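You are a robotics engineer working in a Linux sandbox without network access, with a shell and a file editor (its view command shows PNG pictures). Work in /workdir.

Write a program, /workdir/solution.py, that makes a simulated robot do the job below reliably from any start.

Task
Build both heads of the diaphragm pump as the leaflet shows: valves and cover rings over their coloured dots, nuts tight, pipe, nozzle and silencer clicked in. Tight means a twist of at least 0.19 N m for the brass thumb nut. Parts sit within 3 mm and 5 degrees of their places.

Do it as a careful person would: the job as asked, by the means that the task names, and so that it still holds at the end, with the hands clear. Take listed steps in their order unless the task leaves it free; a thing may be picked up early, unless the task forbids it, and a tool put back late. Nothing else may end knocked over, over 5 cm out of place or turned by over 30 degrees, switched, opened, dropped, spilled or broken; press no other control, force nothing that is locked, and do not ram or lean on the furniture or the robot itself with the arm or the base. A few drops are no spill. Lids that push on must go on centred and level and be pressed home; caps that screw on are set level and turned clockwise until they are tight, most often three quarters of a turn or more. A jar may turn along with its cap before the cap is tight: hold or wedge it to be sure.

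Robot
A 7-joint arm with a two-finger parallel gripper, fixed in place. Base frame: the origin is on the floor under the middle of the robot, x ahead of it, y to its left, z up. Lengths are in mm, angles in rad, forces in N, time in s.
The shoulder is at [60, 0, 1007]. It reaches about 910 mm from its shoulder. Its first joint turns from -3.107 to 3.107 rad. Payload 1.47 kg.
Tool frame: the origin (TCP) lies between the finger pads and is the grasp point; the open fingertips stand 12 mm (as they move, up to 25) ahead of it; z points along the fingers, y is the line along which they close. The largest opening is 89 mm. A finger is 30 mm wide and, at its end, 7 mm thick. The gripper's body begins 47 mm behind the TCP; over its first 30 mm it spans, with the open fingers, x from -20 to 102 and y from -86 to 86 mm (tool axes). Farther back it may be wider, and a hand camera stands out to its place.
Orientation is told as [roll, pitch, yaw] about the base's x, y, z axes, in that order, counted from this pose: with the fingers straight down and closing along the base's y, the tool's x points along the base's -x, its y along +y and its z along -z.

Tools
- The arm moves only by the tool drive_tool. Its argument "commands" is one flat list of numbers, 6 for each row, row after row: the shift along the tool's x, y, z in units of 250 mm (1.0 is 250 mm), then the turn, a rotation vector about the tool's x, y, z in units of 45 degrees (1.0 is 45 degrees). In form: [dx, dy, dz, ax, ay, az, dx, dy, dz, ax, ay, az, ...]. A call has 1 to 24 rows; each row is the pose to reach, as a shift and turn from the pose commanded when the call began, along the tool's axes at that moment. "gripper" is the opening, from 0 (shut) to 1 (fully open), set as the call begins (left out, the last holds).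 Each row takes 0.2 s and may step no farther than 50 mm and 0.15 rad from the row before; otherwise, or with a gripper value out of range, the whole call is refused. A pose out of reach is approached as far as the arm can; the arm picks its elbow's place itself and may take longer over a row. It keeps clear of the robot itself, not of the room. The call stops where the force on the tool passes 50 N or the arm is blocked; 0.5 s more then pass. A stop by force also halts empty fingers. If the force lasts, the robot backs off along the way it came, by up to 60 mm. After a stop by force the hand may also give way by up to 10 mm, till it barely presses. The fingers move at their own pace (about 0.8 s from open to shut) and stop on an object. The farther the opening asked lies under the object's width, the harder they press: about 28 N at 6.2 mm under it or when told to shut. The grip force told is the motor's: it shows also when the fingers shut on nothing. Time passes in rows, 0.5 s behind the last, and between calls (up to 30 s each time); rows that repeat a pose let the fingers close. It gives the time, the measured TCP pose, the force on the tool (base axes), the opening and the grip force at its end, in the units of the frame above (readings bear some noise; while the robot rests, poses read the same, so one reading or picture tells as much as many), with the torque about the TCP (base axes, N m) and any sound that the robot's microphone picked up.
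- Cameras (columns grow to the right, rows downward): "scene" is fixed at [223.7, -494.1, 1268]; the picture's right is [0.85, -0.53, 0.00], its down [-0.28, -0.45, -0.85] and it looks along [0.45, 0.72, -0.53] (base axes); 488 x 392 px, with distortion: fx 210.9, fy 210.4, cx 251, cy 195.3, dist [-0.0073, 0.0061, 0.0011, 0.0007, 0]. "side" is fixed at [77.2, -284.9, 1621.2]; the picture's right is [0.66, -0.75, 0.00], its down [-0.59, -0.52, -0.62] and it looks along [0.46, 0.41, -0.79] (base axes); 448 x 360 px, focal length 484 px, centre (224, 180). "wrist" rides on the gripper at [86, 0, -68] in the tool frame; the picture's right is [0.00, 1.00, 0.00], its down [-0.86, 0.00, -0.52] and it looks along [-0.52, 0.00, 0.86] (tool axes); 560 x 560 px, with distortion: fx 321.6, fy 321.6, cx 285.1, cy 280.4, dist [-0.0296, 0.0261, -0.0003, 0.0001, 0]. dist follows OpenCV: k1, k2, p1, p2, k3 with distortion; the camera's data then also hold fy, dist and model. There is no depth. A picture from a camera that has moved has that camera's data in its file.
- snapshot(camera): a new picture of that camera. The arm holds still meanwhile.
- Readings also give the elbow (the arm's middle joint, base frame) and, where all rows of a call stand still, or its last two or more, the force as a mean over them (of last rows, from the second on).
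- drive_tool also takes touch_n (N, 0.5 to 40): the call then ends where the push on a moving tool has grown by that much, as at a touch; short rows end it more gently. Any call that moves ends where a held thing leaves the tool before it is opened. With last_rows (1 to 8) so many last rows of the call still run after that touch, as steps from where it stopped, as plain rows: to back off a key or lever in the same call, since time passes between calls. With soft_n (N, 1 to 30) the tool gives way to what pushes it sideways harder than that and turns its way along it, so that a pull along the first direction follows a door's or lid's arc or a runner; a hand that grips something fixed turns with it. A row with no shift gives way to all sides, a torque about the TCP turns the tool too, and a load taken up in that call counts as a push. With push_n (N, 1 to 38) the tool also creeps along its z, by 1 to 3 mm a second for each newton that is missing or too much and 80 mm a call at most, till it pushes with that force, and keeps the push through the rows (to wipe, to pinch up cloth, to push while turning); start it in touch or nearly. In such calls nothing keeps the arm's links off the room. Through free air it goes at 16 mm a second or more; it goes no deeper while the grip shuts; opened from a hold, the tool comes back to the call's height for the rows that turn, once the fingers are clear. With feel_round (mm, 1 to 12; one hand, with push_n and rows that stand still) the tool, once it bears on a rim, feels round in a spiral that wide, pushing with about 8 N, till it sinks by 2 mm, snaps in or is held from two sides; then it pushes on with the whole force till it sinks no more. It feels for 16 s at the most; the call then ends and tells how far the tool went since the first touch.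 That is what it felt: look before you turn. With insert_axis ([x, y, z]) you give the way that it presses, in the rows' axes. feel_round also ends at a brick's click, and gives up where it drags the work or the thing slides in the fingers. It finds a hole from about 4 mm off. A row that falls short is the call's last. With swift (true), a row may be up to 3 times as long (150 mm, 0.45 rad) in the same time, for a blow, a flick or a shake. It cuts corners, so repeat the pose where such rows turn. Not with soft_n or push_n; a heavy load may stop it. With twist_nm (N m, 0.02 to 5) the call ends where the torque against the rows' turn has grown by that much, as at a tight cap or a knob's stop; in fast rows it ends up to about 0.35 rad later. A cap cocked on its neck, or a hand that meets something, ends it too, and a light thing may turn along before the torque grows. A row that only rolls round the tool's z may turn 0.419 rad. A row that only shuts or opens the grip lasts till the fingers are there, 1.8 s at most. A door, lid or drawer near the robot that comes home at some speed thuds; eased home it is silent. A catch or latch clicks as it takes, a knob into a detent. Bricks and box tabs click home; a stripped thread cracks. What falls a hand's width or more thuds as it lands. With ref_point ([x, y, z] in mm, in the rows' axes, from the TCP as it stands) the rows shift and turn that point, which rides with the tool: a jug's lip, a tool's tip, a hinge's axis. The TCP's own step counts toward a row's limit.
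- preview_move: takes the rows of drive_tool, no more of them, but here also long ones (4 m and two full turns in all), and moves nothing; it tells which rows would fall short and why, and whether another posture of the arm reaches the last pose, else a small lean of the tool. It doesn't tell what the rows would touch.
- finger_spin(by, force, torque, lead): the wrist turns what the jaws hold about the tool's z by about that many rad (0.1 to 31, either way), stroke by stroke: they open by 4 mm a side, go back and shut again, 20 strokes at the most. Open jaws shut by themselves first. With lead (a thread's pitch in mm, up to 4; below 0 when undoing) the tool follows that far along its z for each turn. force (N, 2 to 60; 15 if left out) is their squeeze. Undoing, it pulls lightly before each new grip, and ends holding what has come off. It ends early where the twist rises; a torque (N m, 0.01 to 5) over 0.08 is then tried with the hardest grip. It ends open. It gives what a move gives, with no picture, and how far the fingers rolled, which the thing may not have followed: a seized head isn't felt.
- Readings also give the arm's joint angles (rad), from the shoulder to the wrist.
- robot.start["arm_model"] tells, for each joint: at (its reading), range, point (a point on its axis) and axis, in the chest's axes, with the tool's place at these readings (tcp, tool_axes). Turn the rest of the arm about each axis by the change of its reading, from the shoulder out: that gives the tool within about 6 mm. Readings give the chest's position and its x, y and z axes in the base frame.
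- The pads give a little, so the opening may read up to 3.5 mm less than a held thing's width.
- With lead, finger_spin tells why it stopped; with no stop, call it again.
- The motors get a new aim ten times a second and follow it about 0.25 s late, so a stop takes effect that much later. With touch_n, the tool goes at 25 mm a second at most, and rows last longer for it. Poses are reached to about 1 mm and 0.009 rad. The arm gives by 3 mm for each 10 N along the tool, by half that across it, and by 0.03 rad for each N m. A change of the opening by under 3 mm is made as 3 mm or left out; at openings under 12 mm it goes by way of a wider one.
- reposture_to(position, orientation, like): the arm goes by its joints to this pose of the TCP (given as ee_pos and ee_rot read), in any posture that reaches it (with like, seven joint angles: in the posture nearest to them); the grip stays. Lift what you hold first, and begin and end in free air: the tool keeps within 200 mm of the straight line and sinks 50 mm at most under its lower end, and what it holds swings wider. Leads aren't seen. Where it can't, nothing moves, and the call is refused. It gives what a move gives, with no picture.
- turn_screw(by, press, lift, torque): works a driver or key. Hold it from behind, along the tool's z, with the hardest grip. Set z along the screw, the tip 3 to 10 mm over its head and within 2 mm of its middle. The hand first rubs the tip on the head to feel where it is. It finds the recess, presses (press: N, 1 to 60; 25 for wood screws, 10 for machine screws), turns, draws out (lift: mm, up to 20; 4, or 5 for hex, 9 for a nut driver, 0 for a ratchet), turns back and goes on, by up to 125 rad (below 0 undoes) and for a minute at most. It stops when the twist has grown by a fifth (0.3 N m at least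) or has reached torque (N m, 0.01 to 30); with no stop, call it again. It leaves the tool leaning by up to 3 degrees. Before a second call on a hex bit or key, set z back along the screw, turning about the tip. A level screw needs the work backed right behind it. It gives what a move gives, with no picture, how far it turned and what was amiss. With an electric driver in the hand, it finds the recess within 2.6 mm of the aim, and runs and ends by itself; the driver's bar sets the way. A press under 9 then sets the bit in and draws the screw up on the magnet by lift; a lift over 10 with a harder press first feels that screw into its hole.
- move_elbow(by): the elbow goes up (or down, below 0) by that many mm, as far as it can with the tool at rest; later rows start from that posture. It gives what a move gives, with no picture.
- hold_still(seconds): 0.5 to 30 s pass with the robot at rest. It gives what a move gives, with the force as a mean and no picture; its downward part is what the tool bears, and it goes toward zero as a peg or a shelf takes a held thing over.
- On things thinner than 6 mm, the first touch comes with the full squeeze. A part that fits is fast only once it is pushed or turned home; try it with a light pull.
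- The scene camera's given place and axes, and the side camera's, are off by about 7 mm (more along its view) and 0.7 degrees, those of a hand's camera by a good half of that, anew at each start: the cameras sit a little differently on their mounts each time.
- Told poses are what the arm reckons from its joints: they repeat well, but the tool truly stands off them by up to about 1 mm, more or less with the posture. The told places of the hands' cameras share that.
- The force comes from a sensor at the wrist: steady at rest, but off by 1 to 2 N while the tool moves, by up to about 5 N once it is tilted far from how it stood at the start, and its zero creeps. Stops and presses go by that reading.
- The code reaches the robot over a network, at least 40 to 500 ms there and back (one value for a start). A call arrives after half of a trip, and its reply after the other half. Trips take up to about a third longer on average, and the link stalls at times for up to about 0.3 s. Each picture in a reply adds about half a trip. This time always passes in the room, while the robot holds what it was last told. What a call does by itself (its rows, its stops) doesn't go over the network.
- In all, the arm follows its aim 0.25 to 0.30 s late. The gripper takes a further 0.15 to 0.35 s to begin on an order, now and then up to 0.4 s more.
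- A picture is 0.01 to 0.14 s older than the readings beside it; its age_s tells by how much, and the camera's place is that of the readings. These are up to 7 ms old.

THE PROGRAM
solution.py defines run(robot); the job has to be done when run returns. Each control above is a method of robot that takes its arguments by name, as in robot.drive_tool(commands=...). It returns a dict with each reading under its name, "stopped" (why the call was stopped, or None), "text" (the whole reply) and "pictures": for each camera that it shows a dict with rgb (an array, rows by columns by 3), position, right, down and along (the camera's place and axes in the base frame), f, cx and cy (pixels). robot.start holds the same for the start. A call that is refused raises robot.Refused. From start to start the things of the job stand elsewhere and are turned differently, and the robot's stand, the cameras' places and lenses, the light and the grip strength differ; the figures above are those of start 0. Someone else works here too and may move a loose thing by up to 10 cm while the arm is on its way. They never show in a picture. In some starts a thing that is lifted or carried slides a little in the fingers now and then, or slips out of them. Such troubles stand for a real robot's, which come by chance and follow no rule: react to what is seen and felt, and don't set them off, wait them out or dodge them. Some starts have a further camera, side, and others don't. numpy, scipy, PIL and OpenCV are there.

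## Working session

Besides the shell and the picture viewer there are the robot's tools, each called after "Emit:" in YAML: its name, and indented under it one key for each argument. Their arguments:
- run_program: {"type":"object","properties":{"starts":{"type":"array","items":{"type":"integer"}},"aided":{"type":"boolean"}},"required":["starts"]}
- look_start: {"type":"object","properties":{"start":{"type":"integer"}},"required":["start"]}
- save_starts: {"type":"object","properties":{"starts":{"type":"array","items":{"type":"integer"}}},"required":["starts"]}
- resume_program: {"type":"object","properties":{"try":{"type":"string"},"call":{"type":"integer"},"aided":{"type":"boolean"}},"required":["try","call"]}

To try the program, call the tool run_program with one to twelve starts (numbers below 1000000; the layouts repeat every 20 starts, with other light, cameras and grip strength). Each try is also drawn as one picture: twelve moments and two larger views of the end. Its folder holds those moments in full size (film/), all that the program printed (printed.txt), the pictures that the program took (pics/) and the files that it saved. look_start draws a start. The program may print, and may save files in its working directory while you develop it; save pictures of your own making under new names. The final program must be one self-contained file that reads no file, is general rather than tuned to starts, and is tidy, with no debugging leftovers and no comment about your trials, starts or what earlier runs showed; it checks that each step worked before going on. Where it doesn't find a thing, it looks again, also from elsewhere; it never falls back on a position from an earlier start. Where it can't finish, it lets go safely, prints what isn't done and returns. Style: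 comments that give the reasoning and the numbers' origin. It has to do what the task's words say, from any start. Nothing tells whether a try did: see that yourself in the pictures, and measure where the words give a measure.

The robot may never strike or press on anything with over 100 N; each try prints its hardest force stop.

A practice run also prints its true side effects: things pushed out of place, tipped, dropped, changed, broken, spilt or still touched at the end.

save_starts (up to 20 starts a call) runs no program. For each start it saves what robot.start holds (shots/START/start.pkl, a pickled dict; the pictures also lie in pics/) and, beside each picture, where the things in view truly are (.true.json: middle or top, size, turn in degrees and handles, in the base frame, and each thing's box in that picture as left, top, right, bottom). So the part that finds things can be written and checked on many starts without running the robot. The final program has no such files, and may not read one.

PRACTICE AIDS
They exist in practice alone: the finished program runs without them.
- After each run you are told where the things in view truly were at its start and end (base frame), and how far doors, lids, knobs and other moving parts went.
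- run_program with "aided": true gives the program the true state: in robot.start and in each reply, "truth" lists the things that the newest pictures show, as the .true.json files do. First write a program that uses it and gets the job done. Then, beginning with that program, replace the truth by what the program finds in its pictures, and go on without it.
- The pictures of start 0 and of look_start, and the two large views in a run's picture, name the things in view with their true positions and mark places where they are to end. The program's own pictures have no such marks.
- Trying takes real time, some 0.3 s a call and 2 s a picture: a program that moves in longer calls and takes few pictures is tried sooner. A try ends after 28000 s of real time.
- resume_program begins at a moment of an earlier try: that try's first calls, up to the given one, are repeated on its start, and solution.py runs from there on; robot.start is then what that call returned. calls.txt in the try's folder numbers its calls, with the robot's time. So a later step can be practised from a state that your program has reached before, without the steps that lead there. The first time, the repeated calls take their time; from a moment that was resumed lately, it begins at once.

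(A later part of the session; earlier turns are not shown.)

View /workdir/tmp/side0.png

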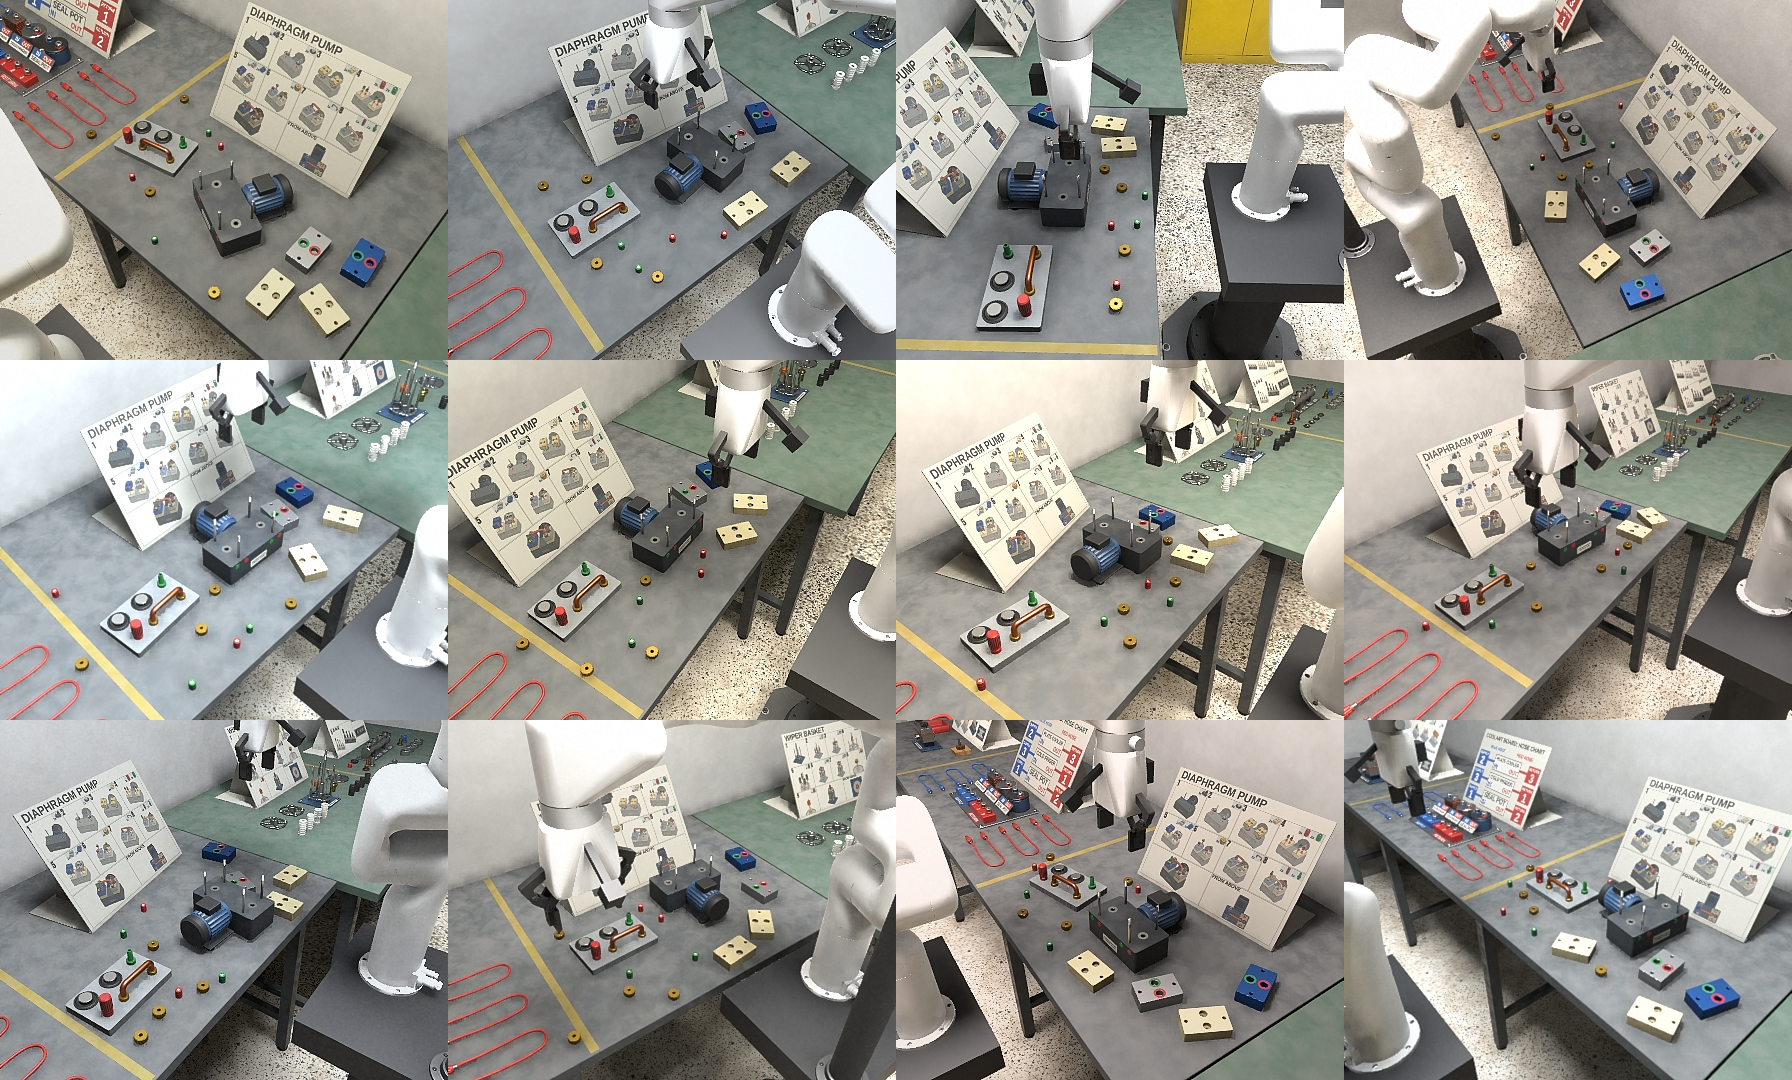

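View /workdir/tmp/side1.png

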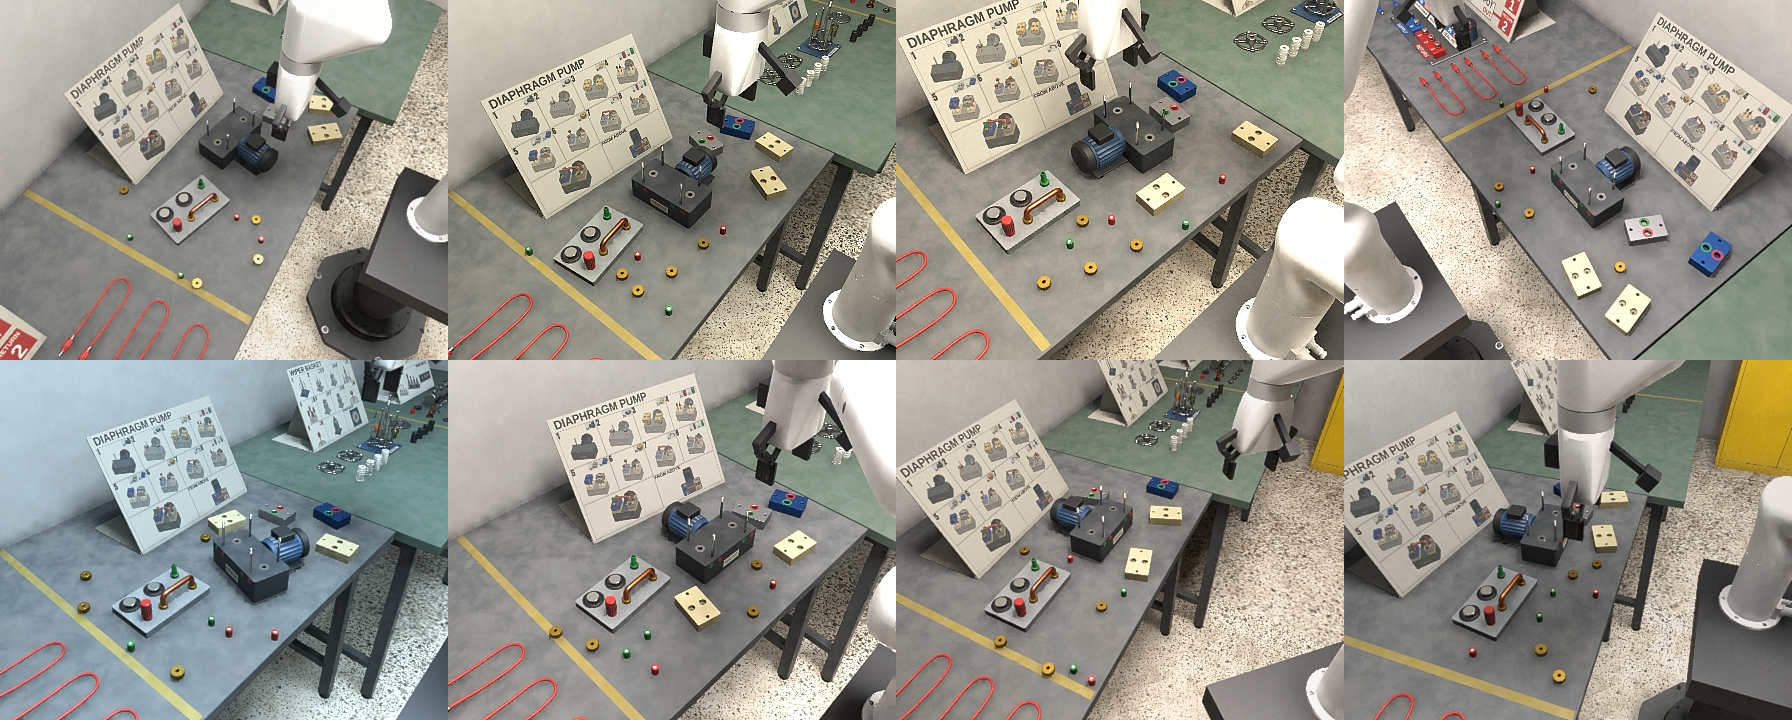

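```bash
cd /workdir; mkdir -p dev; cat > dev/base.py <<'EOF'
import numpy as np, cv2, pickle, json, time
from scipy.spatial.transform import Rotation as Rot
R0=np.diag([-1.,1,-1])
def rpy2R(r): return Rot.from_euler('xyz',r).as_matrix()@R0
def R2rpy(R): return Rot.from_matrix(R@R0).as_euler('xyz')
def toolR(yaw,pitch=0.): return Rot.from_euler('ZY',[yaw,pitch]).as_matrix()@R0
CAM=np.array([86.,0,-68]); ALONG=np.array([-0.5178,0,0.8555])
class Arm:
    def __init__(s,robot):
        s.r=robot; s.last=robot.start; s.p=np.array(s.last['ee_pos'],float); s.R=rpy2R(s.last['ee_rot']); s.n=0
    def sync(s):
        s.p=np.array(s.last['ee_pos'],float); s.R=rpy2R(s.last['ee_rot'])
    def go(s,p,R=None,step=45.,astep=0.14,hold=1,**kw):
        p=np.array(p,float); R=s.R if R is None else R
        while True:
            d=s.R.T@(p-s.p); rv=Rot.from_matrix(s.R.T@R).as_rotvec()
            n=max(1,int(np.ceil(max(np.linalg.norm(d)/step,np.linalg.norm(rv)/astep))))
            m=min(n,24-hold); rows=[np.r_[d*i/n/250,rv*i/n/(np.pi/4)] for i in range(1,m+1)]
            if m==n: rows+= [rows[-1]]*hold
            s.last=s.r.drive_tool(commands=[float(x) for x in np.ravel(rows)],**kw)
            if s.last['stopped']:
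                s.sync(); return s.last
            s.p=s.p+s.R@d*m/n; s.R=s.R@Rot.from_rotvec(rv*m/n).as_matrix()
            if m==n: return s.last
    def look(s,target,dist,yaw,pitch):
        R=toolR(yaw,pitch); c=np.array(target,float)-R@ALONG*dist
        return s.go(c-R@CAM,R)
    def snap(s,name,cam='wrist'):
        o=s.r.snapshot(camera=cam); pic=o['pictures'][cam]
        pickle.dump({'pic':pic,'o':{k:v for k,v in o.items() if k!='pictures'},'last':{k:v for k,v in s.last.items() if k!='pictures'}},open(f'{name}.pkl','wb'))
        return pic
EOF
cat dev/base.py > solution.py; cat >> solution.py <<'EOF'
def run(robot):
    a=Arm(robot)
    print(robot.start.get('truth'))
    o=a.go([420,-58,1050],toolR(0,-0.5)); print(o['text']); print(o.keys(), o['pictures'].keys())
    a.snap('l0')
    for i,(y,z) in enumerate([(40,1000),(-60,1000),(-160,1000),(10,930),(-130,930)]):
        o=a.go([580,y,z],toolR(0,-0.55)); print(o['ee_pos'],a.p,o['ee_rot'],o['stopped'],o['contact_force'])
        a.snap(f'l{i+1}')
EOF
```

```text
(no output)
```

Emit:
run_program:
  starts: [1]
  aided: true

```text
start 1: the program ran to its end; ended at 12 s after 12 calls; force stops 0; side effects: none; picture: runs/003_start1/film.png
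truly, at the start (base frame, mm): pump crankcase middle [461.0, -58.0, 784.0], turned 10.0 degrees; black diaphragm middle [528.0, 257.0, 736.0], turned -90.0 degrees; cream valve block middle [323.0, -260.0, 732.0], turned 5.0 degrees; green check valve middle [405.0, 187.0, 730.0], turned -120.0 degrees; red check valve middle [351.0, 87.0, 730.0], turned -10.0 degrees; blue head cover middle [492.0, -326.0, 734.0], turned -111.0 degrees; black diaphragm middle [528.0, 193.0, 736.0], turned -90.0 degrees; cream valve block middle [304.0, -88.0, 732.0], turned 178.0 degrees; green check valve middle [337.0, 188.0, 730.0], turned 90.0 degrees; red check valve middle [287.0, -8.0, 730.0], turned -11.0 degrees; silver head cover middle [477.0, -224.0, 734.0], turned -97.0 degrees; brass thumb nut middle [654.0, 244.0, 727.0], turned 161.0 degrees; brass thumb nut middle [608.0, 150.0, 727.0], turned -106.0 degrees; brass thumb nut middle [401.0, 251.0, 727.0], turned -159.0 degrees; brass thumb nut middle [297.0, 168.0, 727.0], turned -117.0 degrees; copper bridge pipe middle [473.0, 174.0, 751.0], turned -90.0 degrees
truly, at the end (base frame, mm): pump crankcase middle [461.0, -58.0, 784.0], turned 10.0 degrees; black diaphragm middle [528.0, 257.0, 736.0], turned -90.0 degrees; cream valve block middle [323.0, -260.0, 732.0], turned 5.0 degrees; green check valve middle [405.0, 187.0, 730.0], turned -120.0 degrees; red check valve middle [351.0, 87.0, 730.0], turned -10.0 degrees; blue head cover middle [492.0, -326.0, 734.0], turned -111.0 degrees; black diaphragm middle [528.0, 193.0, 736.0], turned -90.0 degrees; cream valve block middle [304.0, -88.0, 732.0], turned 178.0 degrees; green check valve middle [337.0, 188.0, 730.0], turned 90.0 degrees; red check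 valve middle [287.0, -8.0, 730.0], turned -11.0 degrees; silver head cover middle [477.0, -224.0, 734.0], turned -97.0 degrees; brass thumb nut middle [654.0, 244.0, 727.0], turned 161.0 degrees; brass thumb nut middle [608.0, 150.0, 727.0], turned -106.0 degrees; brass thumb nut middle [401.0, 251.0, 727.0], turned -159.0 degrees; brass thumb nut middle [297.0, 168.0, 727.0], turned -117.0 degrees; copper bridge pipe middle [473.0, 174.0, 751.0], turned -90.0 degrees
23.0], 'yaw': -90.0, 'tilt': 0, 'foot_top_z': [725.0, 748.0]}, {'name': 'cream valve block', 'centre': [304.0, -88.0, 732.0], 'size': [56.0, 88.0, 24.0], 'yaw': 178.0, 'tilt': 0, 'foot_top_z': [720.0, 744.0]}, {'name': 'green check valve', 'centre': [337.0, 188.0, 730.0], 'size': [14.0, 14.0, 20.0], 'yaw': 90.0, 'tilt': 0, 'foot_top_z': [720.0, 740.0]}, {'name': 'red check valve', 'centre': [287.0, -8.0, 730.0], 'size': [14.0, 14.0, 20.0], 'yaw': -11.0, 'tilt': 0, 'foot_top_z': [720.0, 740.0]}, {'name': 'silver head cover', 'centre': [477.0, -224.0, 734.0], 'size': [56.0, 88.0, 28.0], 'yaw': -97.0, 'tilt': 0, 'foot_top_z': [720.0, 748.0]}, {'name': 'brass thumb nut', 'centre': [654.0, 244.0, 727.0], 'size': [25.0, 25.0, 15.0], 'yaw': 161.0, 'tilt': 0, 'foot_top_z': [720.0, 735.0]}, {'name': 'brass thumb nut', 'centre': [608.0, 150.0, 727.0], 'size': [25.0, 25.0, 15.0], 'yaw': -106.0, 'tilt': 0, 'foot_top_z': [720.0, 735.0]}, {'name': 'brass thumb nut', 'centre': [401.0, 251.0, 727.0], 'size': [25.0, 25.0, 15.0], 'yaw': -159.0, 'tilt': 0, 'foot_top_z': [720.0, 735.0]}, {'name': 'brass thumb nut', 'centre': [297.0, 168.0, 727.0], 'size': [25.0, 25.0, 15.0], 'yaw': -117.0, 'tilt': 0, 'foot_top_z': [720.0, 735.0]}, {'name': 'copper bridge pipe', 'centre': [473.0, 174.0, 751.0], 'size': [102.0, 20.0, 53.0], 'yaw':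 -90.0, 'tilt': 0, 'foot_top_z': [724.0, 777.0]}]
clock: 1.6
ee_pos: [420.2, -58.6, 1050.4]
ee_rot: [-0.002, -0.501, 0.0]
contact_force: [0.6, -0.4, -0.2]
ft_torque: [0.07, 0.07, 0.04]
finger_gap: 88.8
grasp_force: 0.0
joint angles: [0.965, -1.241, -0.752, 2.548, -0.986, 1.271, -2.545]
elbow: [-60.9, -237.9, 1138.2]
joints allow a turn about the tool's z of: [6.109, -0.698]
chest position: [0.2, -0.2, 1007.1]
chest axes: [[1.0, 0.0, 0.0], [0.0, 1.0, 0.0], [0.0, 0.0, 1.0]]
dict_keys(['stopped', 'text', 'clock', 'ee_pos', 'ee_rot', 'contact_force', 'ft_torque', 'finger_gap', 'grasp_force', 'joint angles', 'elbow', "joints allow a turn about the tool's z of", 'chest position', 'chest axes', 'truth', 'pictures']) dict_keys([])
[580.2, 39.8, 1000.5] [ 580.   40. 1000.] [-0.007, -0.55, 0.003] None [0.5, -0.6, -0.2]
[579.9, -60.5, 1000.0] [ 580.  -60. 1000.] [-0.004, -0.552, 0.002] None [0.3, -0.4, 0.0]
[579.9, -160.9, 999.6] [ 580. -160. 1000.] [-0.005, -0.552, 0.002] None [0.4, -0.6, 0.1]
[579.4, 9.1, 929.9] [580.  10. 930.] [-0.003, -0.55, 0.001] None [0.4, -0.7, 0.0]
[579.5, -130.6, 929.8] [ 580. -130.  930.] [-0.002, -0.55, 0.001] None [0.6, -0.9, -0.2]
```

```bash
cd /workdir; ls runs/003_start1 runs/003_start1/pics; cat runs/003_start1/calls.txt | cut -c1-200; python3 -c "
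import cv2,numpy as np,glob
fs=sorted(glob.glob('runs/003_start1/pics/*wrist.png'));print(fs)
ims=[cv2.imread(f)[::-1,::-1] for f in fs[-6:]]
cv2.imwrite('tmp/a.png',np.vstack([np.hstack(ims[:3]),np.hstack(ims[3:6])]))
"
```

```text
runs/003_start1:
calls.txt
film
film.png
l0.pkl
l1.pkl
l2.pkl
l3.pkl
l4.pkl
l5.pkl
pics
printed.txt
solution.py

runs/003_start1/pics:
000_scene.json
000_scene.png
000_side.json
000_side.png
000_wrist.json
000_wrist.png
002_wrist.json
002_wrist.png
004_wrist.json
004_wrist.png
007_wrist.json
007_wrist.png
009_wrist.json
009_wrist.png
011_wrist.json
011_wrist.png
014_wrist.json
014_wrist.png
1 1.6 s drive_tool
2 1.8 s snapshot
3 3.8 s drive_tool
4 3.9 s snapshot
5 5.5 s drive_tool
6 5.6 s snapshot
7 7.4 s drive_tool
8 7.5 s snapshot
9 9.5 s drive_tool
10 9.7 s snapshot
11 11.4 s drive_tool
12 11.6 s snapshot
['runs/003_start1/pics/000_wrist.png', 'runs/003_start1/pics/002_wrist.png', 'runs/003_start1/pics/004_wrist.png', 'runs/003_start1/pics/007_wrist.png', 'runs/003_start1/pics/009_wrist.png', 'runs/003_start1/pics/011_wrist.png', 'runs/003_start1/pics/014_wrist.png']
```

View /workdir/tmp/a.png

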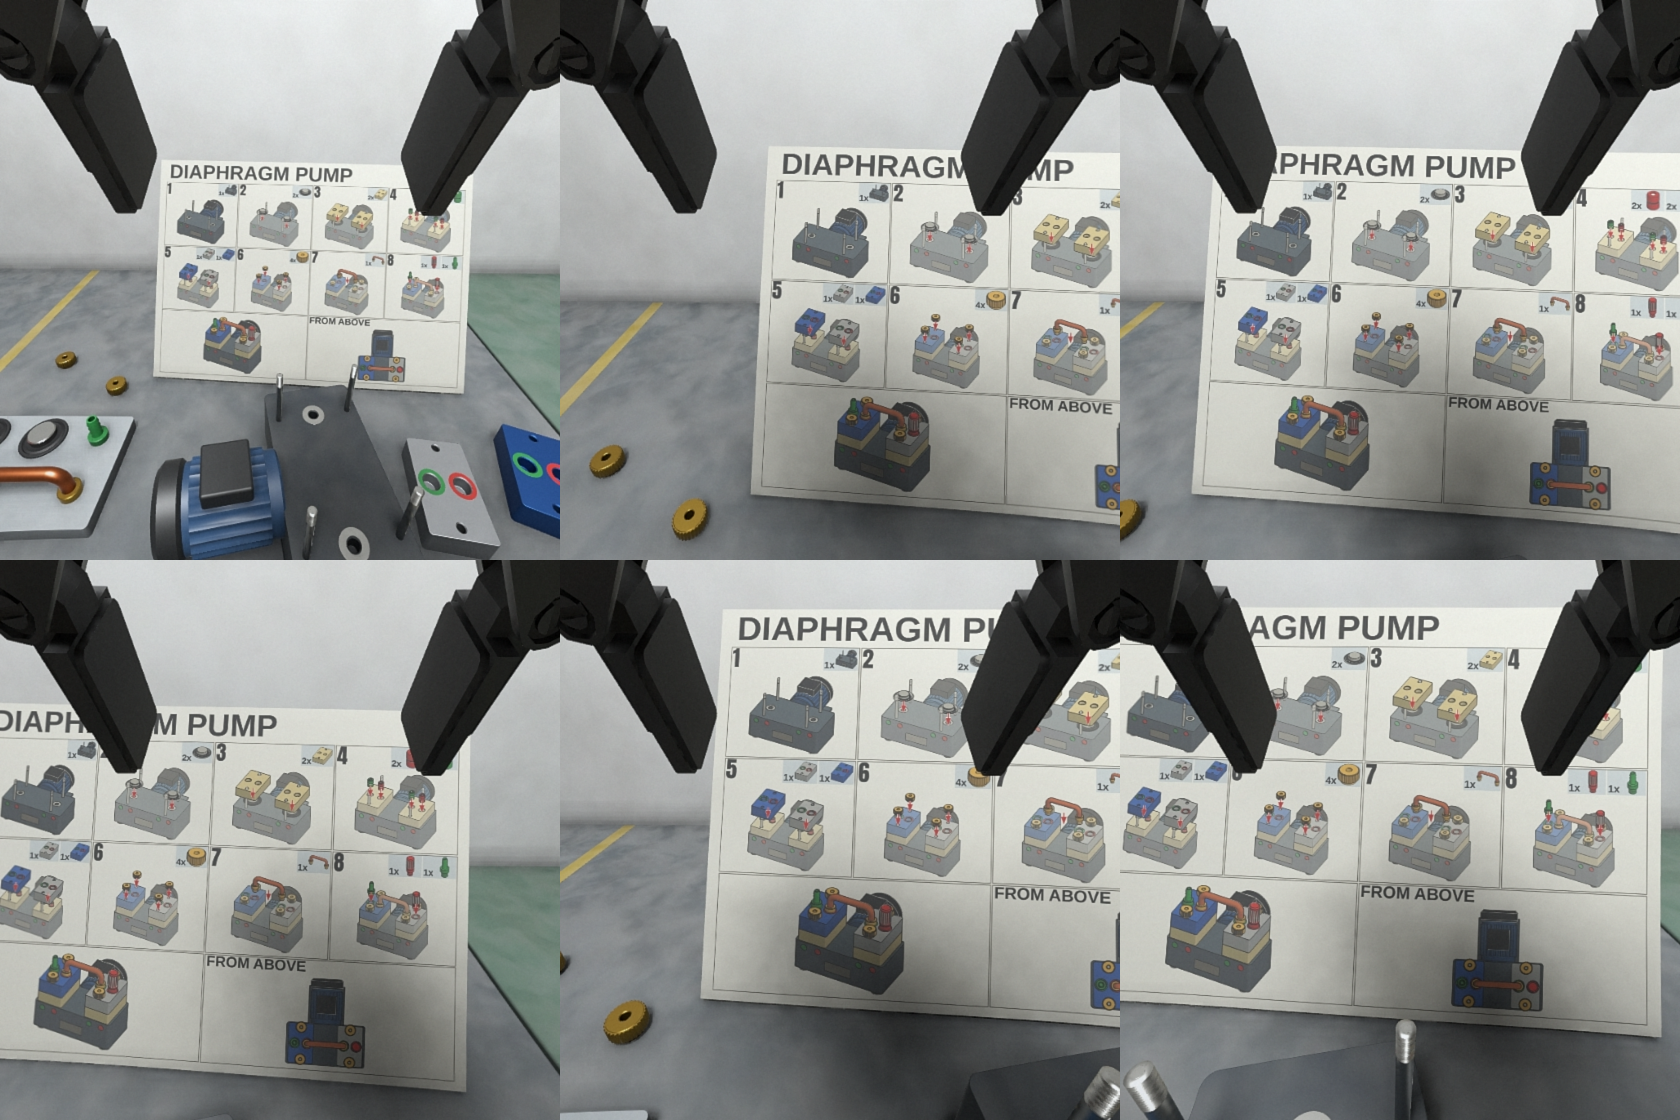

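```bash
cd /workdir; python3 -c "
import cv2,numpy as np,glob
fs=sorted(glob.glob('runs/003_start1/pics/*wrist.png'))
ims=[cv2.imread(f)[::-1,::-1] for f in fs[-6:]]
def c(i,x,y,w,h,s): return cv2.resize(ims[i][y:y+h,x:x+w],None,fx=s,fy=s,interpolation=cv2.INTER_CUBIC)
a=[c(4,205,315,150,125,4),c(5,300,330,150,125,4),c(2,440,180,120,100,5)]
b=[c(4,160,85,150,125,4),c(4,160,200,150,125,4),c(5,385,205,150,125,4)]
cv2.imwrite('tmp/a.png',np.vstack([np.hstack(a),np.hstack(b)]))
"
```

```text
(no output)
```

View /workdir/tmp/a.png

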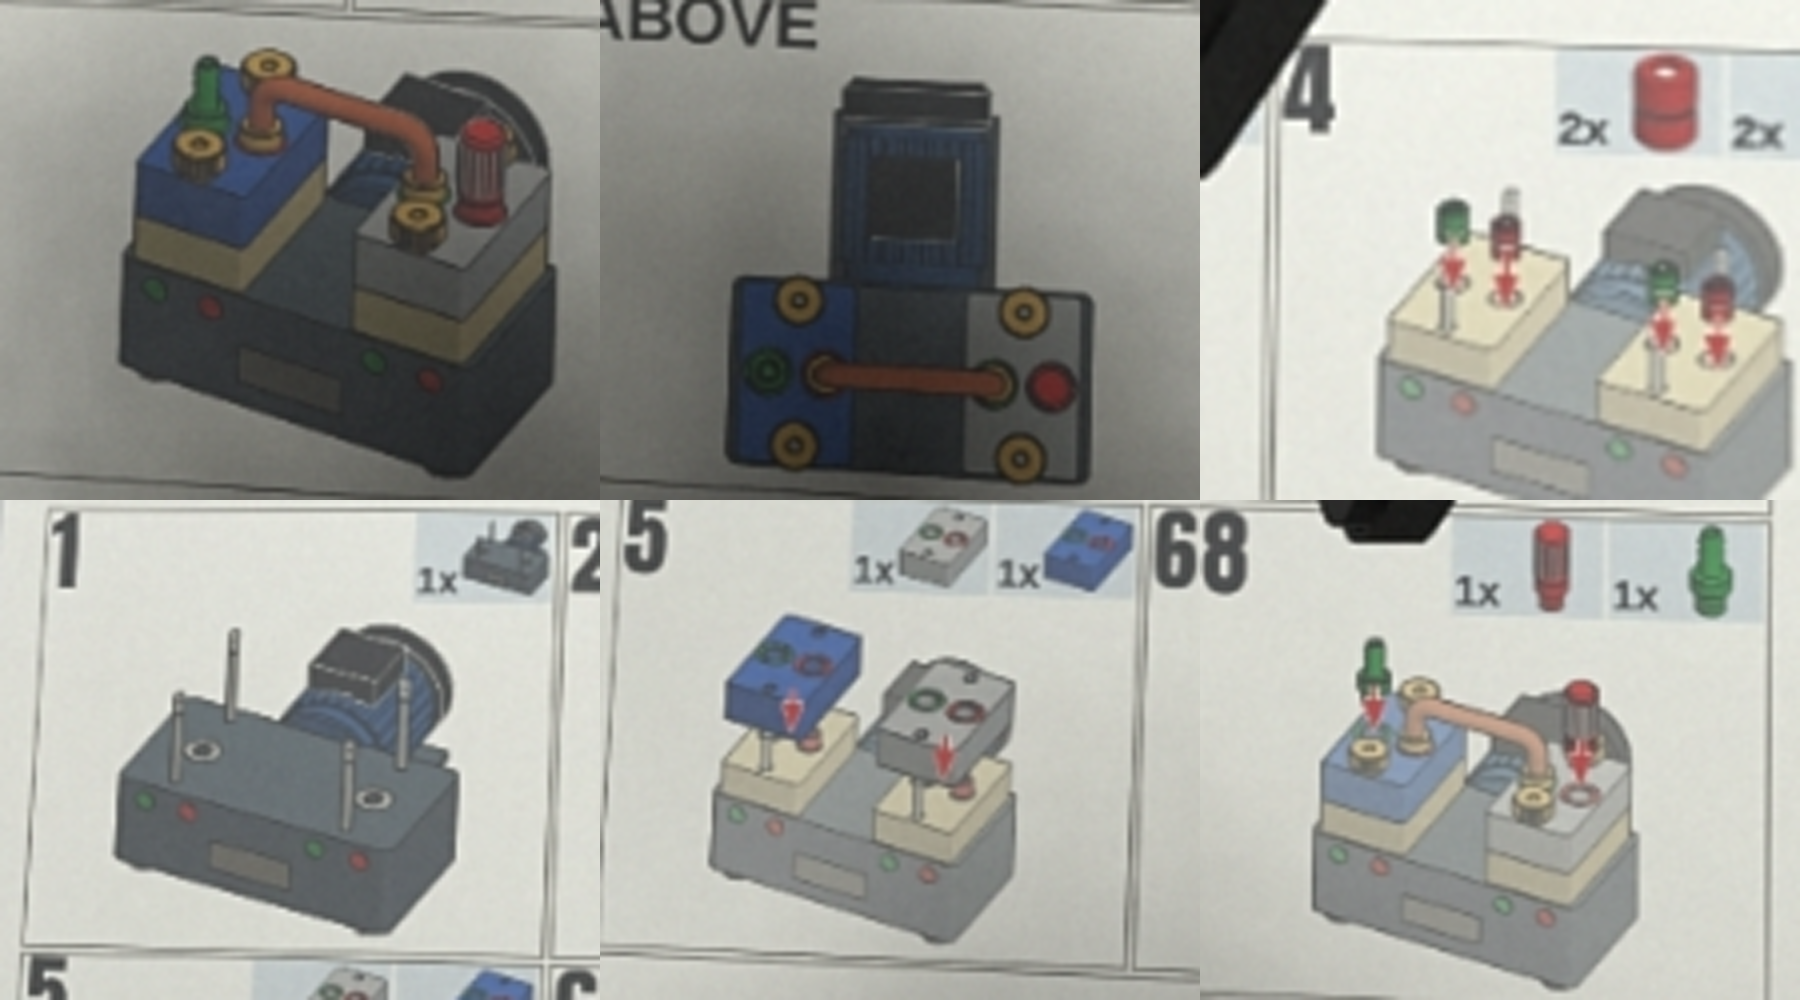

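```bash
cd /workdir; cat dev/base.py > solution.py; cat >> solution.py <<'EOF'
def run(robot):
    a=Arm(robot)
    V=[('c0',(470,-105,790),260,0,0),('c1',(470,-105,790),260,1.57,0),('c2',(470,-105,790),260,-1.57,0),('c3',(470,-105,790),260,-0.8,0),('c4',(470,-105,790),260,0.8,0),
       ('c5',(470,-105,790),260,0,0.5),('c6',(470,-105,770),260,1.74,-0.4),('c7',(480,-105,790),280,0.17,-0.4),
       ('t0',(500,205,735),200,0,0),('t1',(500,205,735),200,0,0.5),('t2',(500,205,735),200,-1.57,0),('t3',(500,205,735),200,1.57,0),('t4',(520,205,735),200,0,-0.45),
       ('t5',(520,140,740),130,0,-0.5),('t6',(480,260,745),140,0,-0.4),
       ('n0',(401,230,730),135,0,0),('n1',(401,230,730),130,0,-0.5),('n2',(351,87,730),130,0,0),
       ('b0',(323,-260,744),160,0,0),('b1',(323,-260,744),160,0,0.5),('b2',(323,-260,744),160,1.57,0.),
       ('s0',(484,-275,748),240,0,0.5),('s1',(484,-275,748),200,0,0.)]
    for n,t,d,y,p in V:
        if n in('t0','b0','s0'): a.go([a.p[0],a.p[1],930])
        if n in('t0','b0','s0'): a.go([t[0],t[1],930],toolR(0))
        o=a.look(t,d,y,p); print(n,o['ee_pos'],a.p.round(1),o['ee_rot'],o['stopped'],o['joint angles'])
        a.snap(n)
EOF
```

```text
(no output)
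```

Emit:
run_program:
  starts: [1]

```text
start 1: the program ran to its end; ended at 73 s after 52 calls; force stops 1, the hardest at 59 N; side effects: none; picture: runs/004_start1/film.png
truly, at the start (base frame, mm): pump crankcase middle [461.0, -58.0, 784.0], turned 10.0 degrees; black diaphragm middle [528.0, 257.0, 736.0], turned -90.0 degrees; cream valve block middle [323.0, -260.0, 732.0], turned 5.0 degrees; green check valve middle [405.0, 187.0, 730.0], turned -120.0 degrees; red check valve middle [351.0, 87.0, 730.0], turned -10.0 degrees; blue head cover middle [492.0, -326.0, 734.0], turned -111.0 degrees; black diaphragm middle [528.0, 193.0, 736.0], turned -90.0 degrees; cream valve block middle [304.0, -88.0, 732.0], turned 178.0 degrees; green check valve middle [337.0, 188.0, 730.0], turned 90.0 degrees; red check valve middle [287.0, -8.0, 730.0], turned -11.0 degrees; silver head cover middle [477.0, -224.0, 734.0], turned -97.0 degrees; brass thumb nut middle [654.0, 244.0, 727.0], turned 161.0 degrees; brass thumb nut middle [608.0, 150.0, 727.0], turned -106.0 degrees; brass thumb nut middle [401.0, 251.0, 727.0], turned -159.0 degrees; brass thumb nut middle [297.0, 168.0, 727.0], turned -117.0 degrees; copper bridge pipe middle [473.0, 174.0, 751.0], turned -90.0 degrees
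truly, at the end (base frame, mm): pump crankcase middle [461.0, -58.0, 784.0], turned 10.0 degrees; black diaphragm middle [388.0, 230.0, 736.0], turned -77.0 degrees; cream valve block middle [323.0, -260.0, 732.0], turned 5.0 degrees; green check valve middle [314.0, 145.0, 730.0], turned 114.0 degrees; red check valve middle [331.0, 73.0, 730.0], turned -65.0 degrees; blue head cover middle [492.0, -326.0, 734.0], turned -111.0 degrees; black diaphragm middle [401.0, 168.0, 736.0], turned -85.0 degrees; cream valve block middle [304.0, -88.0, 732.0], turned 178.0 degrees; green check valve middle [310.0, 159.0, 730.0], turned -21.0 degrees; red check valve middle [287.0, -8.0, 730.0], turned -11.0 degrees; silver head cover middle [477.0, -224.0, 734.0], turned -97.0 degrees; brass thumb nut middle [654.0, 244.0, 727.0], turned 161.0 degrees; brass thumb nut middle [608.0, 150.0, 727.0], turned -106.0 degrees; brass thumb nut middle [292.0, 214.0, 727.0], turned 83.0 degrees; brass thumb nut middle [293.0, 167.0, 727.0], turned -129.0 degrees; copper bridge pipe middle [353.0, 137.0, 751.0], turned -77.0 degrees
, -1.71, -0.979, 2.244, -1.293, 2.115, -2.241]
c5 [499.3, -121.6, 948.7] [ 501.4 -105.   948.8] [-0.003, 0.503, -0.918] None [1.848, -1.571, -1.148, 1.578, -1.016, 2.119, -1.677]
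c6 [429.5, -160.0, 906.6] [ 487.7 -208.4  893.3] [0.147, -0.215, 0.403] None [1.414, -2.018, -0.998, 2.274, -1.424, 2.061, -3.061]
c7 [480.6, -16.7, 935.1] [ 360.6 -125.5  925. ] [-0.192, -0.248, -1.061] None [1.918, -1.227, -1.23, 2.105, -1.246, 1.95, -1.127]
t0 [700.0, -34.1, 791.8] [482.4 205.  838.1] [-0.192, 0.005, -1.23] None [2.56, -1.429, -1.688, 1.002, -1.372, 1.74, -1.499]
t1 [708.4, -59.8, 789.5] [534.  205.  833.9] [-0.195, 0.251, -1.279] None [2.793, -1.499, -1.663, 0.4, -1.258, 1.85, -1.808]
t2 [712.6, -20.2, 781.9] [500.  222.6 838.1] [0.246, -0.188, -2.8] None [2.649, -1.312, -1.918, 1.093, -1.388, 1.625, 0.168]
t3 [679.6, -31.9, 789.2] [500.  187.4 838.1] [-0.246, 0.19, 0.342] None [2.482, -1.318, -1.794, 1.318, -1.454, 1.672, -2.897]
t4 [679.8, 5.3, 758.4] [459.3 205.  820.2] [-0.244, -0.682, -1.07] None [2.683, -1.292, -1.97, 1.435, -1.737, 1.737, -1.08]
t5 [636.4, -76.1, 752.5] [515.7 140.  786.9] [-0.258, -0.726, -1.054] None [2.424, -1.194, -1.991, 1.737, -1.778, 1.665, -1.03]
t6 [708.7, -17.3, 746.0] [708.7 -17.3 746. ] [-0.222, -0.665, -1.094] stopped in row 4: the force on the tool passed its limit at 59 N (the readings are from after the stop); the commanded pose is now the measured one [2.707, -1.337, -2.002, 1.299, -1.761, 1.674, -1.15]
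n0 [419.4, 230.6, 776.8] [417.1 230.  777.5] [-0.005, 0.009, -0.012] None [2.33, -1.37, -1.595, 2.278, -1.424, 1.429, -1.679]
n1 [400.9, 230.9, 778.4] [396.7 230.  776.9] [-0.002, -0.496, -0.012] None [2.276, -1.222, -1.614, 2.625, -1.929, 1.368, -1.267]
n2 [370.6, 88.2, 774.7] [369.7  87.  773.2] [-0.007, 0.007, -0.007] None [1.731, -1.319, -1.543, 2.639, -1.419, 1.374, -1.918]
b0 [323.5, -258.1, 817.2] [ 326.2 -260.   812.9] [-0.009, 0.009, -0.005] None [0.864, -1.674, -1.37, 2.464, -1.485, 1.787, -2.951]
b1 [356.7, -258.9, 807.0] [ 358.8 -260.   802.9] [-0.007, 0.511, -0.014] None [1.403, -1.442, -1.513, 1.995, -1.286, 2.063, -2.834]
b2 [350.0, -258.5, 808.7] [ 323.  -256.8  812.9] [0.063, 0.428, 0.285] None [1.365, -1.744, -1.335, 2.108, -1.51, 2.285, -3.061]
s0 [416.6, -435.6, 882.4] [ 516.2 -275.   886.9] [-0.475, 0.401, -1.482] None [2.187, -1.391, -1.499, 0.3, -1.662, 2.372, -2.447]
s1 [387.6, -395.7, 847.4] [ 466.4 -275.   851.1] [-0.436, -0.051, -1.257] None [1.442, -1.52, -1.377, 1.758, -1.662, 2.159, -1.871]
```

```bash
cd /workdir; head -6 runs/004_start1/printed.txt; python3 -c "
import pickle
for n in ['c1','c2']:
    d=pickle.load(open(f'runs/004_start1/{n}.pkl','rb')); print(d['last']['text']); print(d['last'].keys())
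import numpy as np
for s in range(20):
    st=pickle.load(open(f'shots/{s}/start.pkl','rb')); print(s,st['ee_pos'],st['joint angles'],st['elbow'])
"
```

```text
c0 [421.2, -104.7, 944.8] [ 421.4 -105.   944.4] [0.0, 0.0, 0.0] None [1.166, -0.97, -1.145, 2.332, -0.862, 1.426, -2.707]
c1 [441.3, -126.3, 943.8] [ 470.  -153.6  944.4] [0.004, -0.005, 0.656] None [1.874, -2.009, -0.742, 2.169, -1.524, 2.477, -3.068]
c2 [518.6, -67.2, 944.1] [470.  -56.4 944.4] [-0.004, -0.004, -2.489] None [1.812, -1.47, -1.152, 1.981, -1.293, 1.911, 0.068]
c3 [487.1, -48.2, 944.5] [436.1 -70.1 944.4] [0.0, 0.0, -1.719] None [1.796, -1.555, -1.084, 2.1, -1.295, 1.977, -0.609]
c4 [431.8, -90.6, 944.4] [ 436.1 -139.9  944.4] [0.0, -0.002, -0.117] None [1.646, -1.71, -0.979, 2.244, -1.293, 2.115, -2.241]
c5 [499.3, -121.6, 948.7] [ 501.4 -105.   948.8] [-0.003, 0.503, -0.918] None [1.848, -1.571, -1.148, 1.578, -1.016, 2.119, -1.677]
clock: 3.9
ee_pos: [441.3, -126.3, 943.8]
ee_rot: [0.004, -0.005, 0.656]
contact_force: [0.2, 0.0, -0.1]
ft_torque: [-0.01, 0.03, 0.01]
finger_gap: 88.8
grasp_force: 0.1
joint angles: [1.874, -2.009, -0.742, 2.169, -1.524, 2.477, -3.068]
elbow: [178.1, -258.1, 917.9]
out of reach, approached as far as the arm can: row 6 (row 6: joint 2, 7 at its end (1 is at the shoulder); short by 6.0 mm and 0.14 rad)
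joints allow a turn about the tool's z of: [6.109, 0.0]
chest position: [0.2, -0.2, 1007.1]
chest axes: [[1.0, 0.0001, 0.0], [-0.0001, 1.0, 0.0], [0.0, 0.0, 1.0]]
dict_keys(['stopped', 'text', 'clock', 'ee_pos', 'ee_rot', 'contact_force', 'ft_torque', 'finger_gap', 'grasp_force', 'joint angles', 'elbow', 'out of reach, approached as far as the arm can', "joints allow a turn about the tool's z of", 'chest position', 'chest axes'])
clock: 9.7
ee_pos: [518.6, -67.2, 944.1]
ee_rot: [-0.004, -0.004, -2.489]
contact_force: [0.0, -0.1, 0.2]
ft_torque: [0.01, 0.02, 0.0]
finger_gap: 88.8
grasp_force: 0.1
joint angles: [1.812, -1.47, -1.152, 1.981, -1.293, 1.911, 0.068]
elbow: [174.8, -270.0, 1058.0]
joints allow a turn about the tool's z of: [4.538, -3.142]
chest position: [0.2, -0.2, 1007.1]
chest axes: [[1.0, 0.0, 0.0], [0.0, 1.0, 0.0], [0.0, 0.0, 1.0]]
dict_keys(['stopped', 'text', 'clock', 'ee_pos', 'ee_rot', 'contact_force', 'ft_torque', 'finger_gap', 'grasp_force', 'joint angles', 'elbow', "joints allow a turn about the tool's z of", 'chest position', 'chest axes'])
0 [150.4, 399.5, 998.2] [1.332, -0.222, 0.016, 2.185, 0.003, 1.176, -1.798] [56.2, -12.0, 1303.9]
1 [457.0, 4.1, 1040.0] [1.428, -0.757, -1.033, 2.073, -0.634, 1.529, -2.567] [79.0, -186.0, 1238.0]
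2 [446.8, 112.9, 1002.4] [1.623, -0.646, -1.079, 2.157, -0.572, 1.365, -2.367] [114.3, -154.0, 1256.0]
3 [454.1, 281.0, 990.3] [0.45, 0.033, 0.173, 1.936, -0.007, 1.173, -2.517] [110.9, 35.0, 1298.0]
4 [520.7, -10.3, 1009.0] [1.698, -0.791, -1.304, 1.925, -0.757, 1.501, -2.58] [136.0, -191.0, 1223.1]
5 [374.6, 113.1, 1068.0] [1.216, -0.649, -0.625, 2.196, -0.361, 1.501, -2.423] [38.9, -145.0, 1265.9]
6 [456.4, -78.2, 1042.5] [-0.698, -0.284, 0.44, 2.087, 0.124, 1.314, 2.834] [46.1, 41.0, 1302.0]
7 [417.3, 332.8, 1042.9] [0.719, 0.031, 0.031, 1.787, 0.0, 1.325, -2.393] [104.9, 42.0, 1297.8]
8 [477.3, -145.1, 1035.2] [-0.995, -0.157, 0.614, 1.983, 0.093, 1.288, 2.728] [84.0, 19.1, 1303.0]
9 [212.9, 463.4, 1038.2] [1.206, 0.03, 0.045, 1.801, -0.002, 1.311, -1.89] [80.0, 58.0, 1298.3]
10 [458.8, -60.3, 1038.9] [-1.649, -0.815, 1.066, 2.047, 0.688, 1.569, 2.382] [121.1, 190.9, 1227.0]
11 [296.6, 300.2, 1025.6] [0.89, -0.325, 0.01, 2.201, 0.003, 1.265, -2.243] [32.0, -34.1, 1301.1]
12 [451.3, 101.9, 1008.8] [0.997, -0.314, -0.66, 2.169, -0.202, 1.229, -2.714] [59.1, -60.1, 1298.0]
13 [391.4, -17.8, 1080.2] [1.417, -1.044, -0.817, 2.114, -0.709, 1.82, -2.424] [61.9, -238.1, 1184.9]
14 [504.2, -38.0, 1008.9] [1.613, -0.878, -1.237, 1.969, -0.812, 1.555, -2.587] [119.0, -212.0, 1208.0]
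15 [437.2, 306.4, 1043.5] [0.642, 0.023, 0.04, 1.796, 0.0, 1.325, -2.459] [105.8, 37.1, 1298.9]
16 [459.2, -213.1, 1102.0] [-0.531, -0.082, 0.038, 1.745, 0.003, 1.478, 2.646] [85.0, -13.0, 1303.1]
17 [388.9, -45.7, 1079.7] [-1.401, -0.874, 0.785, 2.138, 0.578, 1.684, 2.386] [61.9, 204.0, 1224.1]
18 [443.1, 15.2, 1002.8] [1.431, -0.833, -1.042, 2.203, -0.698, 1.473, -2.485] [77.0, -203.0, 1224.1]
19 [391.1, 175.0, 1035.7] [1.143, -0.424, -0.546, 2.19, -0.223, 1.325, -2.452] [51.9, -84.1, 1291.8]
```

```bash
cd /workdir; cat > dev/base.py <<'EOF'
import numpy as np, cv2, pickle, json, time
from scipy.spatial.transform import Rotation as Rot
R0=np.diag([-1.,1,-1])
def rpy2R(r): return Rot.from_euler('xyz',r).as_matrix()@R0
def R2rpy(R): return Rot.from_matrix(R@R0).as_euler('xyz')
def toolR(yaw,pitch=0.): return Rot.from_euler('ZY',[yaw,pitch]).as_matrix()@R0
CAM=np.array([86.,0,-68]); ALONG=np.array([-0.5178,0,0.8555])
def azim(p): return np.arctan2(p[1],p[0]-60)
def unwrap(yaw,p): return azim(p)+(yaw-azim(p))%(2*np.pi)
class Arm:
    def __init__(s,robot):
        s.r=robot; s.take(robot.start)
    def take(s,o):
        s.last=o; s.p=np.array(o['ee_pos'],float); s.R=rpy2R(o['ee_rot']); return o
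    def home(s,p=(400,50,1050),yaw=np.pi*1.5):
        az=azim(p); q7=np.pi-(yaw-az)%(2*np.pi)
        return s.take(s.r.reposture_to(position=list(map(float,p)),orientation=[0,0,float((yaw+np.pi)%(2*np.pi)-np.pi)],like=[float(az),-0.3,0,2.1,0,1.3,float(q7)]))
    def rows(s,poses,**kw):
        rows=[np.r_[s.R.T@(p-s.p)/250,Rot.from_matrix(s.R.T@R).as_rotvec()/(np.pi/4)] for p,R in poses]
        o=s.take(s.r.drive_tool(commands=[float(x) for x in np.ravel(rows)],**kw))
        if any(k.startswith('out of reach') for k in o): raise RuntimeError(o['text'])
        return o
    def go(s,p,yaw=None,pitch=0.,step=45.,astep=0.13,hold=1,**kw):
        p=np.array(p,float)
        while True:
            y0,p0,r0=Rot.from_matrix(s.R@R0).as_euler('ZYX'); y0=unwrap(y0,s.p)
            if yaw is None: yaw=y0
            a0=np.array([y0,p0,r0]); a1=np.array([unwrap(yaw,p),pitch,0])
            n=max(1,int(np.ceil(max(np.linalg.norm(p-s.p)/step,np.linalg.norm(a1-a0)/astep))))
            m=min(n,22)
            poses=[(s.p+(p-s.p)*i/n,Rot.from_euler('ZYX',a0+(a1-a0)*i/n).as_matrix()@R0) for i in range(1,m+1)]
            if m==n: poses+=[poses[-1]]*hold
            o=s.rows(poses,**kw)
            if o['stopped'] and 'touch_n' not in kw: raise RuntimeError(o['text'])
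            if m==n or o['stopped']: return o
    def look(s,target,dist,yaw,pitch):
        R=toolR(yaw,pitch); c=np.array(target,float)-R@ALONG*dist
        return s.go(c-R@CAM,yaw,pitch)
    def snap(s,name,cam='wrist'):
        o=s.r.snapshot(camera=cam); pic=o['pictures'][cam]
        pickle.dump({'pic':pic,'o':{k:v for k,v in o.items() if k!='pictures'},'last':{k:v for k,v in s.last.items() if k!='pictures'}},open(f'{name}.pkl','wb'))
        return pic
EOF
cat dev/base.py > solution.py; cat >> solution.py <<'EOF'
def run(robot):
    a=Arm(robot)
    print(a.home()['text'])
    P=np.pi
    V=[('c0',(470,-105,790),250,-P/2,0),('c1',(470,-105,790),250,-0.8,0),('c2',(470,-105,790),250,P,0),('c3',(470,-105,790),250,P/2,0),('c4',(470,-105,790),250,0.5,0),
       ('c5',(470,-105,790),250,P/2+.17,0.54),('c6',(470,-105,770),260,1.74,-0.4),('c7',(470,-105,790),280,0.6,-0.3),
       ('t0',(500,205,735),200,-0.5,0),('t1',(500,205,735),200,-P/2,0.54),('t2',(500,205,735),200,-1.57,0),('t3',(500,205,735),200,1.57,0),('t4',(520,205,735),200,P,-0.3),
       ('t5',(520,140,740),150,P,-0.4),('t6',(480,260,745),150,-0.5,-0.4),
       ('n0',(401,230,730),135,-0.4,0),('n1',(401,230,730),135,-0.4,-0.4),('n2',(351,87,730),135,-0.5,0),
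       ('b0',(323,-260,744),160,0,0),('b1',(323,-260,744),160,0,0.54),('b2',(323,-260,744),160,1.57,0.),
       ('s0',(484,-275,748),240,1.57,0.54),('s1',(484,-275,748),200,1.57,0.)]
    for n,t,d,y,p in V:
        if n in('t0','b0','s0'):
            a.go([a.p[0],a.p[1],950]); a.go([t[0],t[1],950],y)
        o=a.look(t,d,y,p); print(n,o['ee_pos'],o['ee_rot'],o['joint angles'],o['elbow'])
        a.snap(n)
EOF
```

```text
(no output)
```

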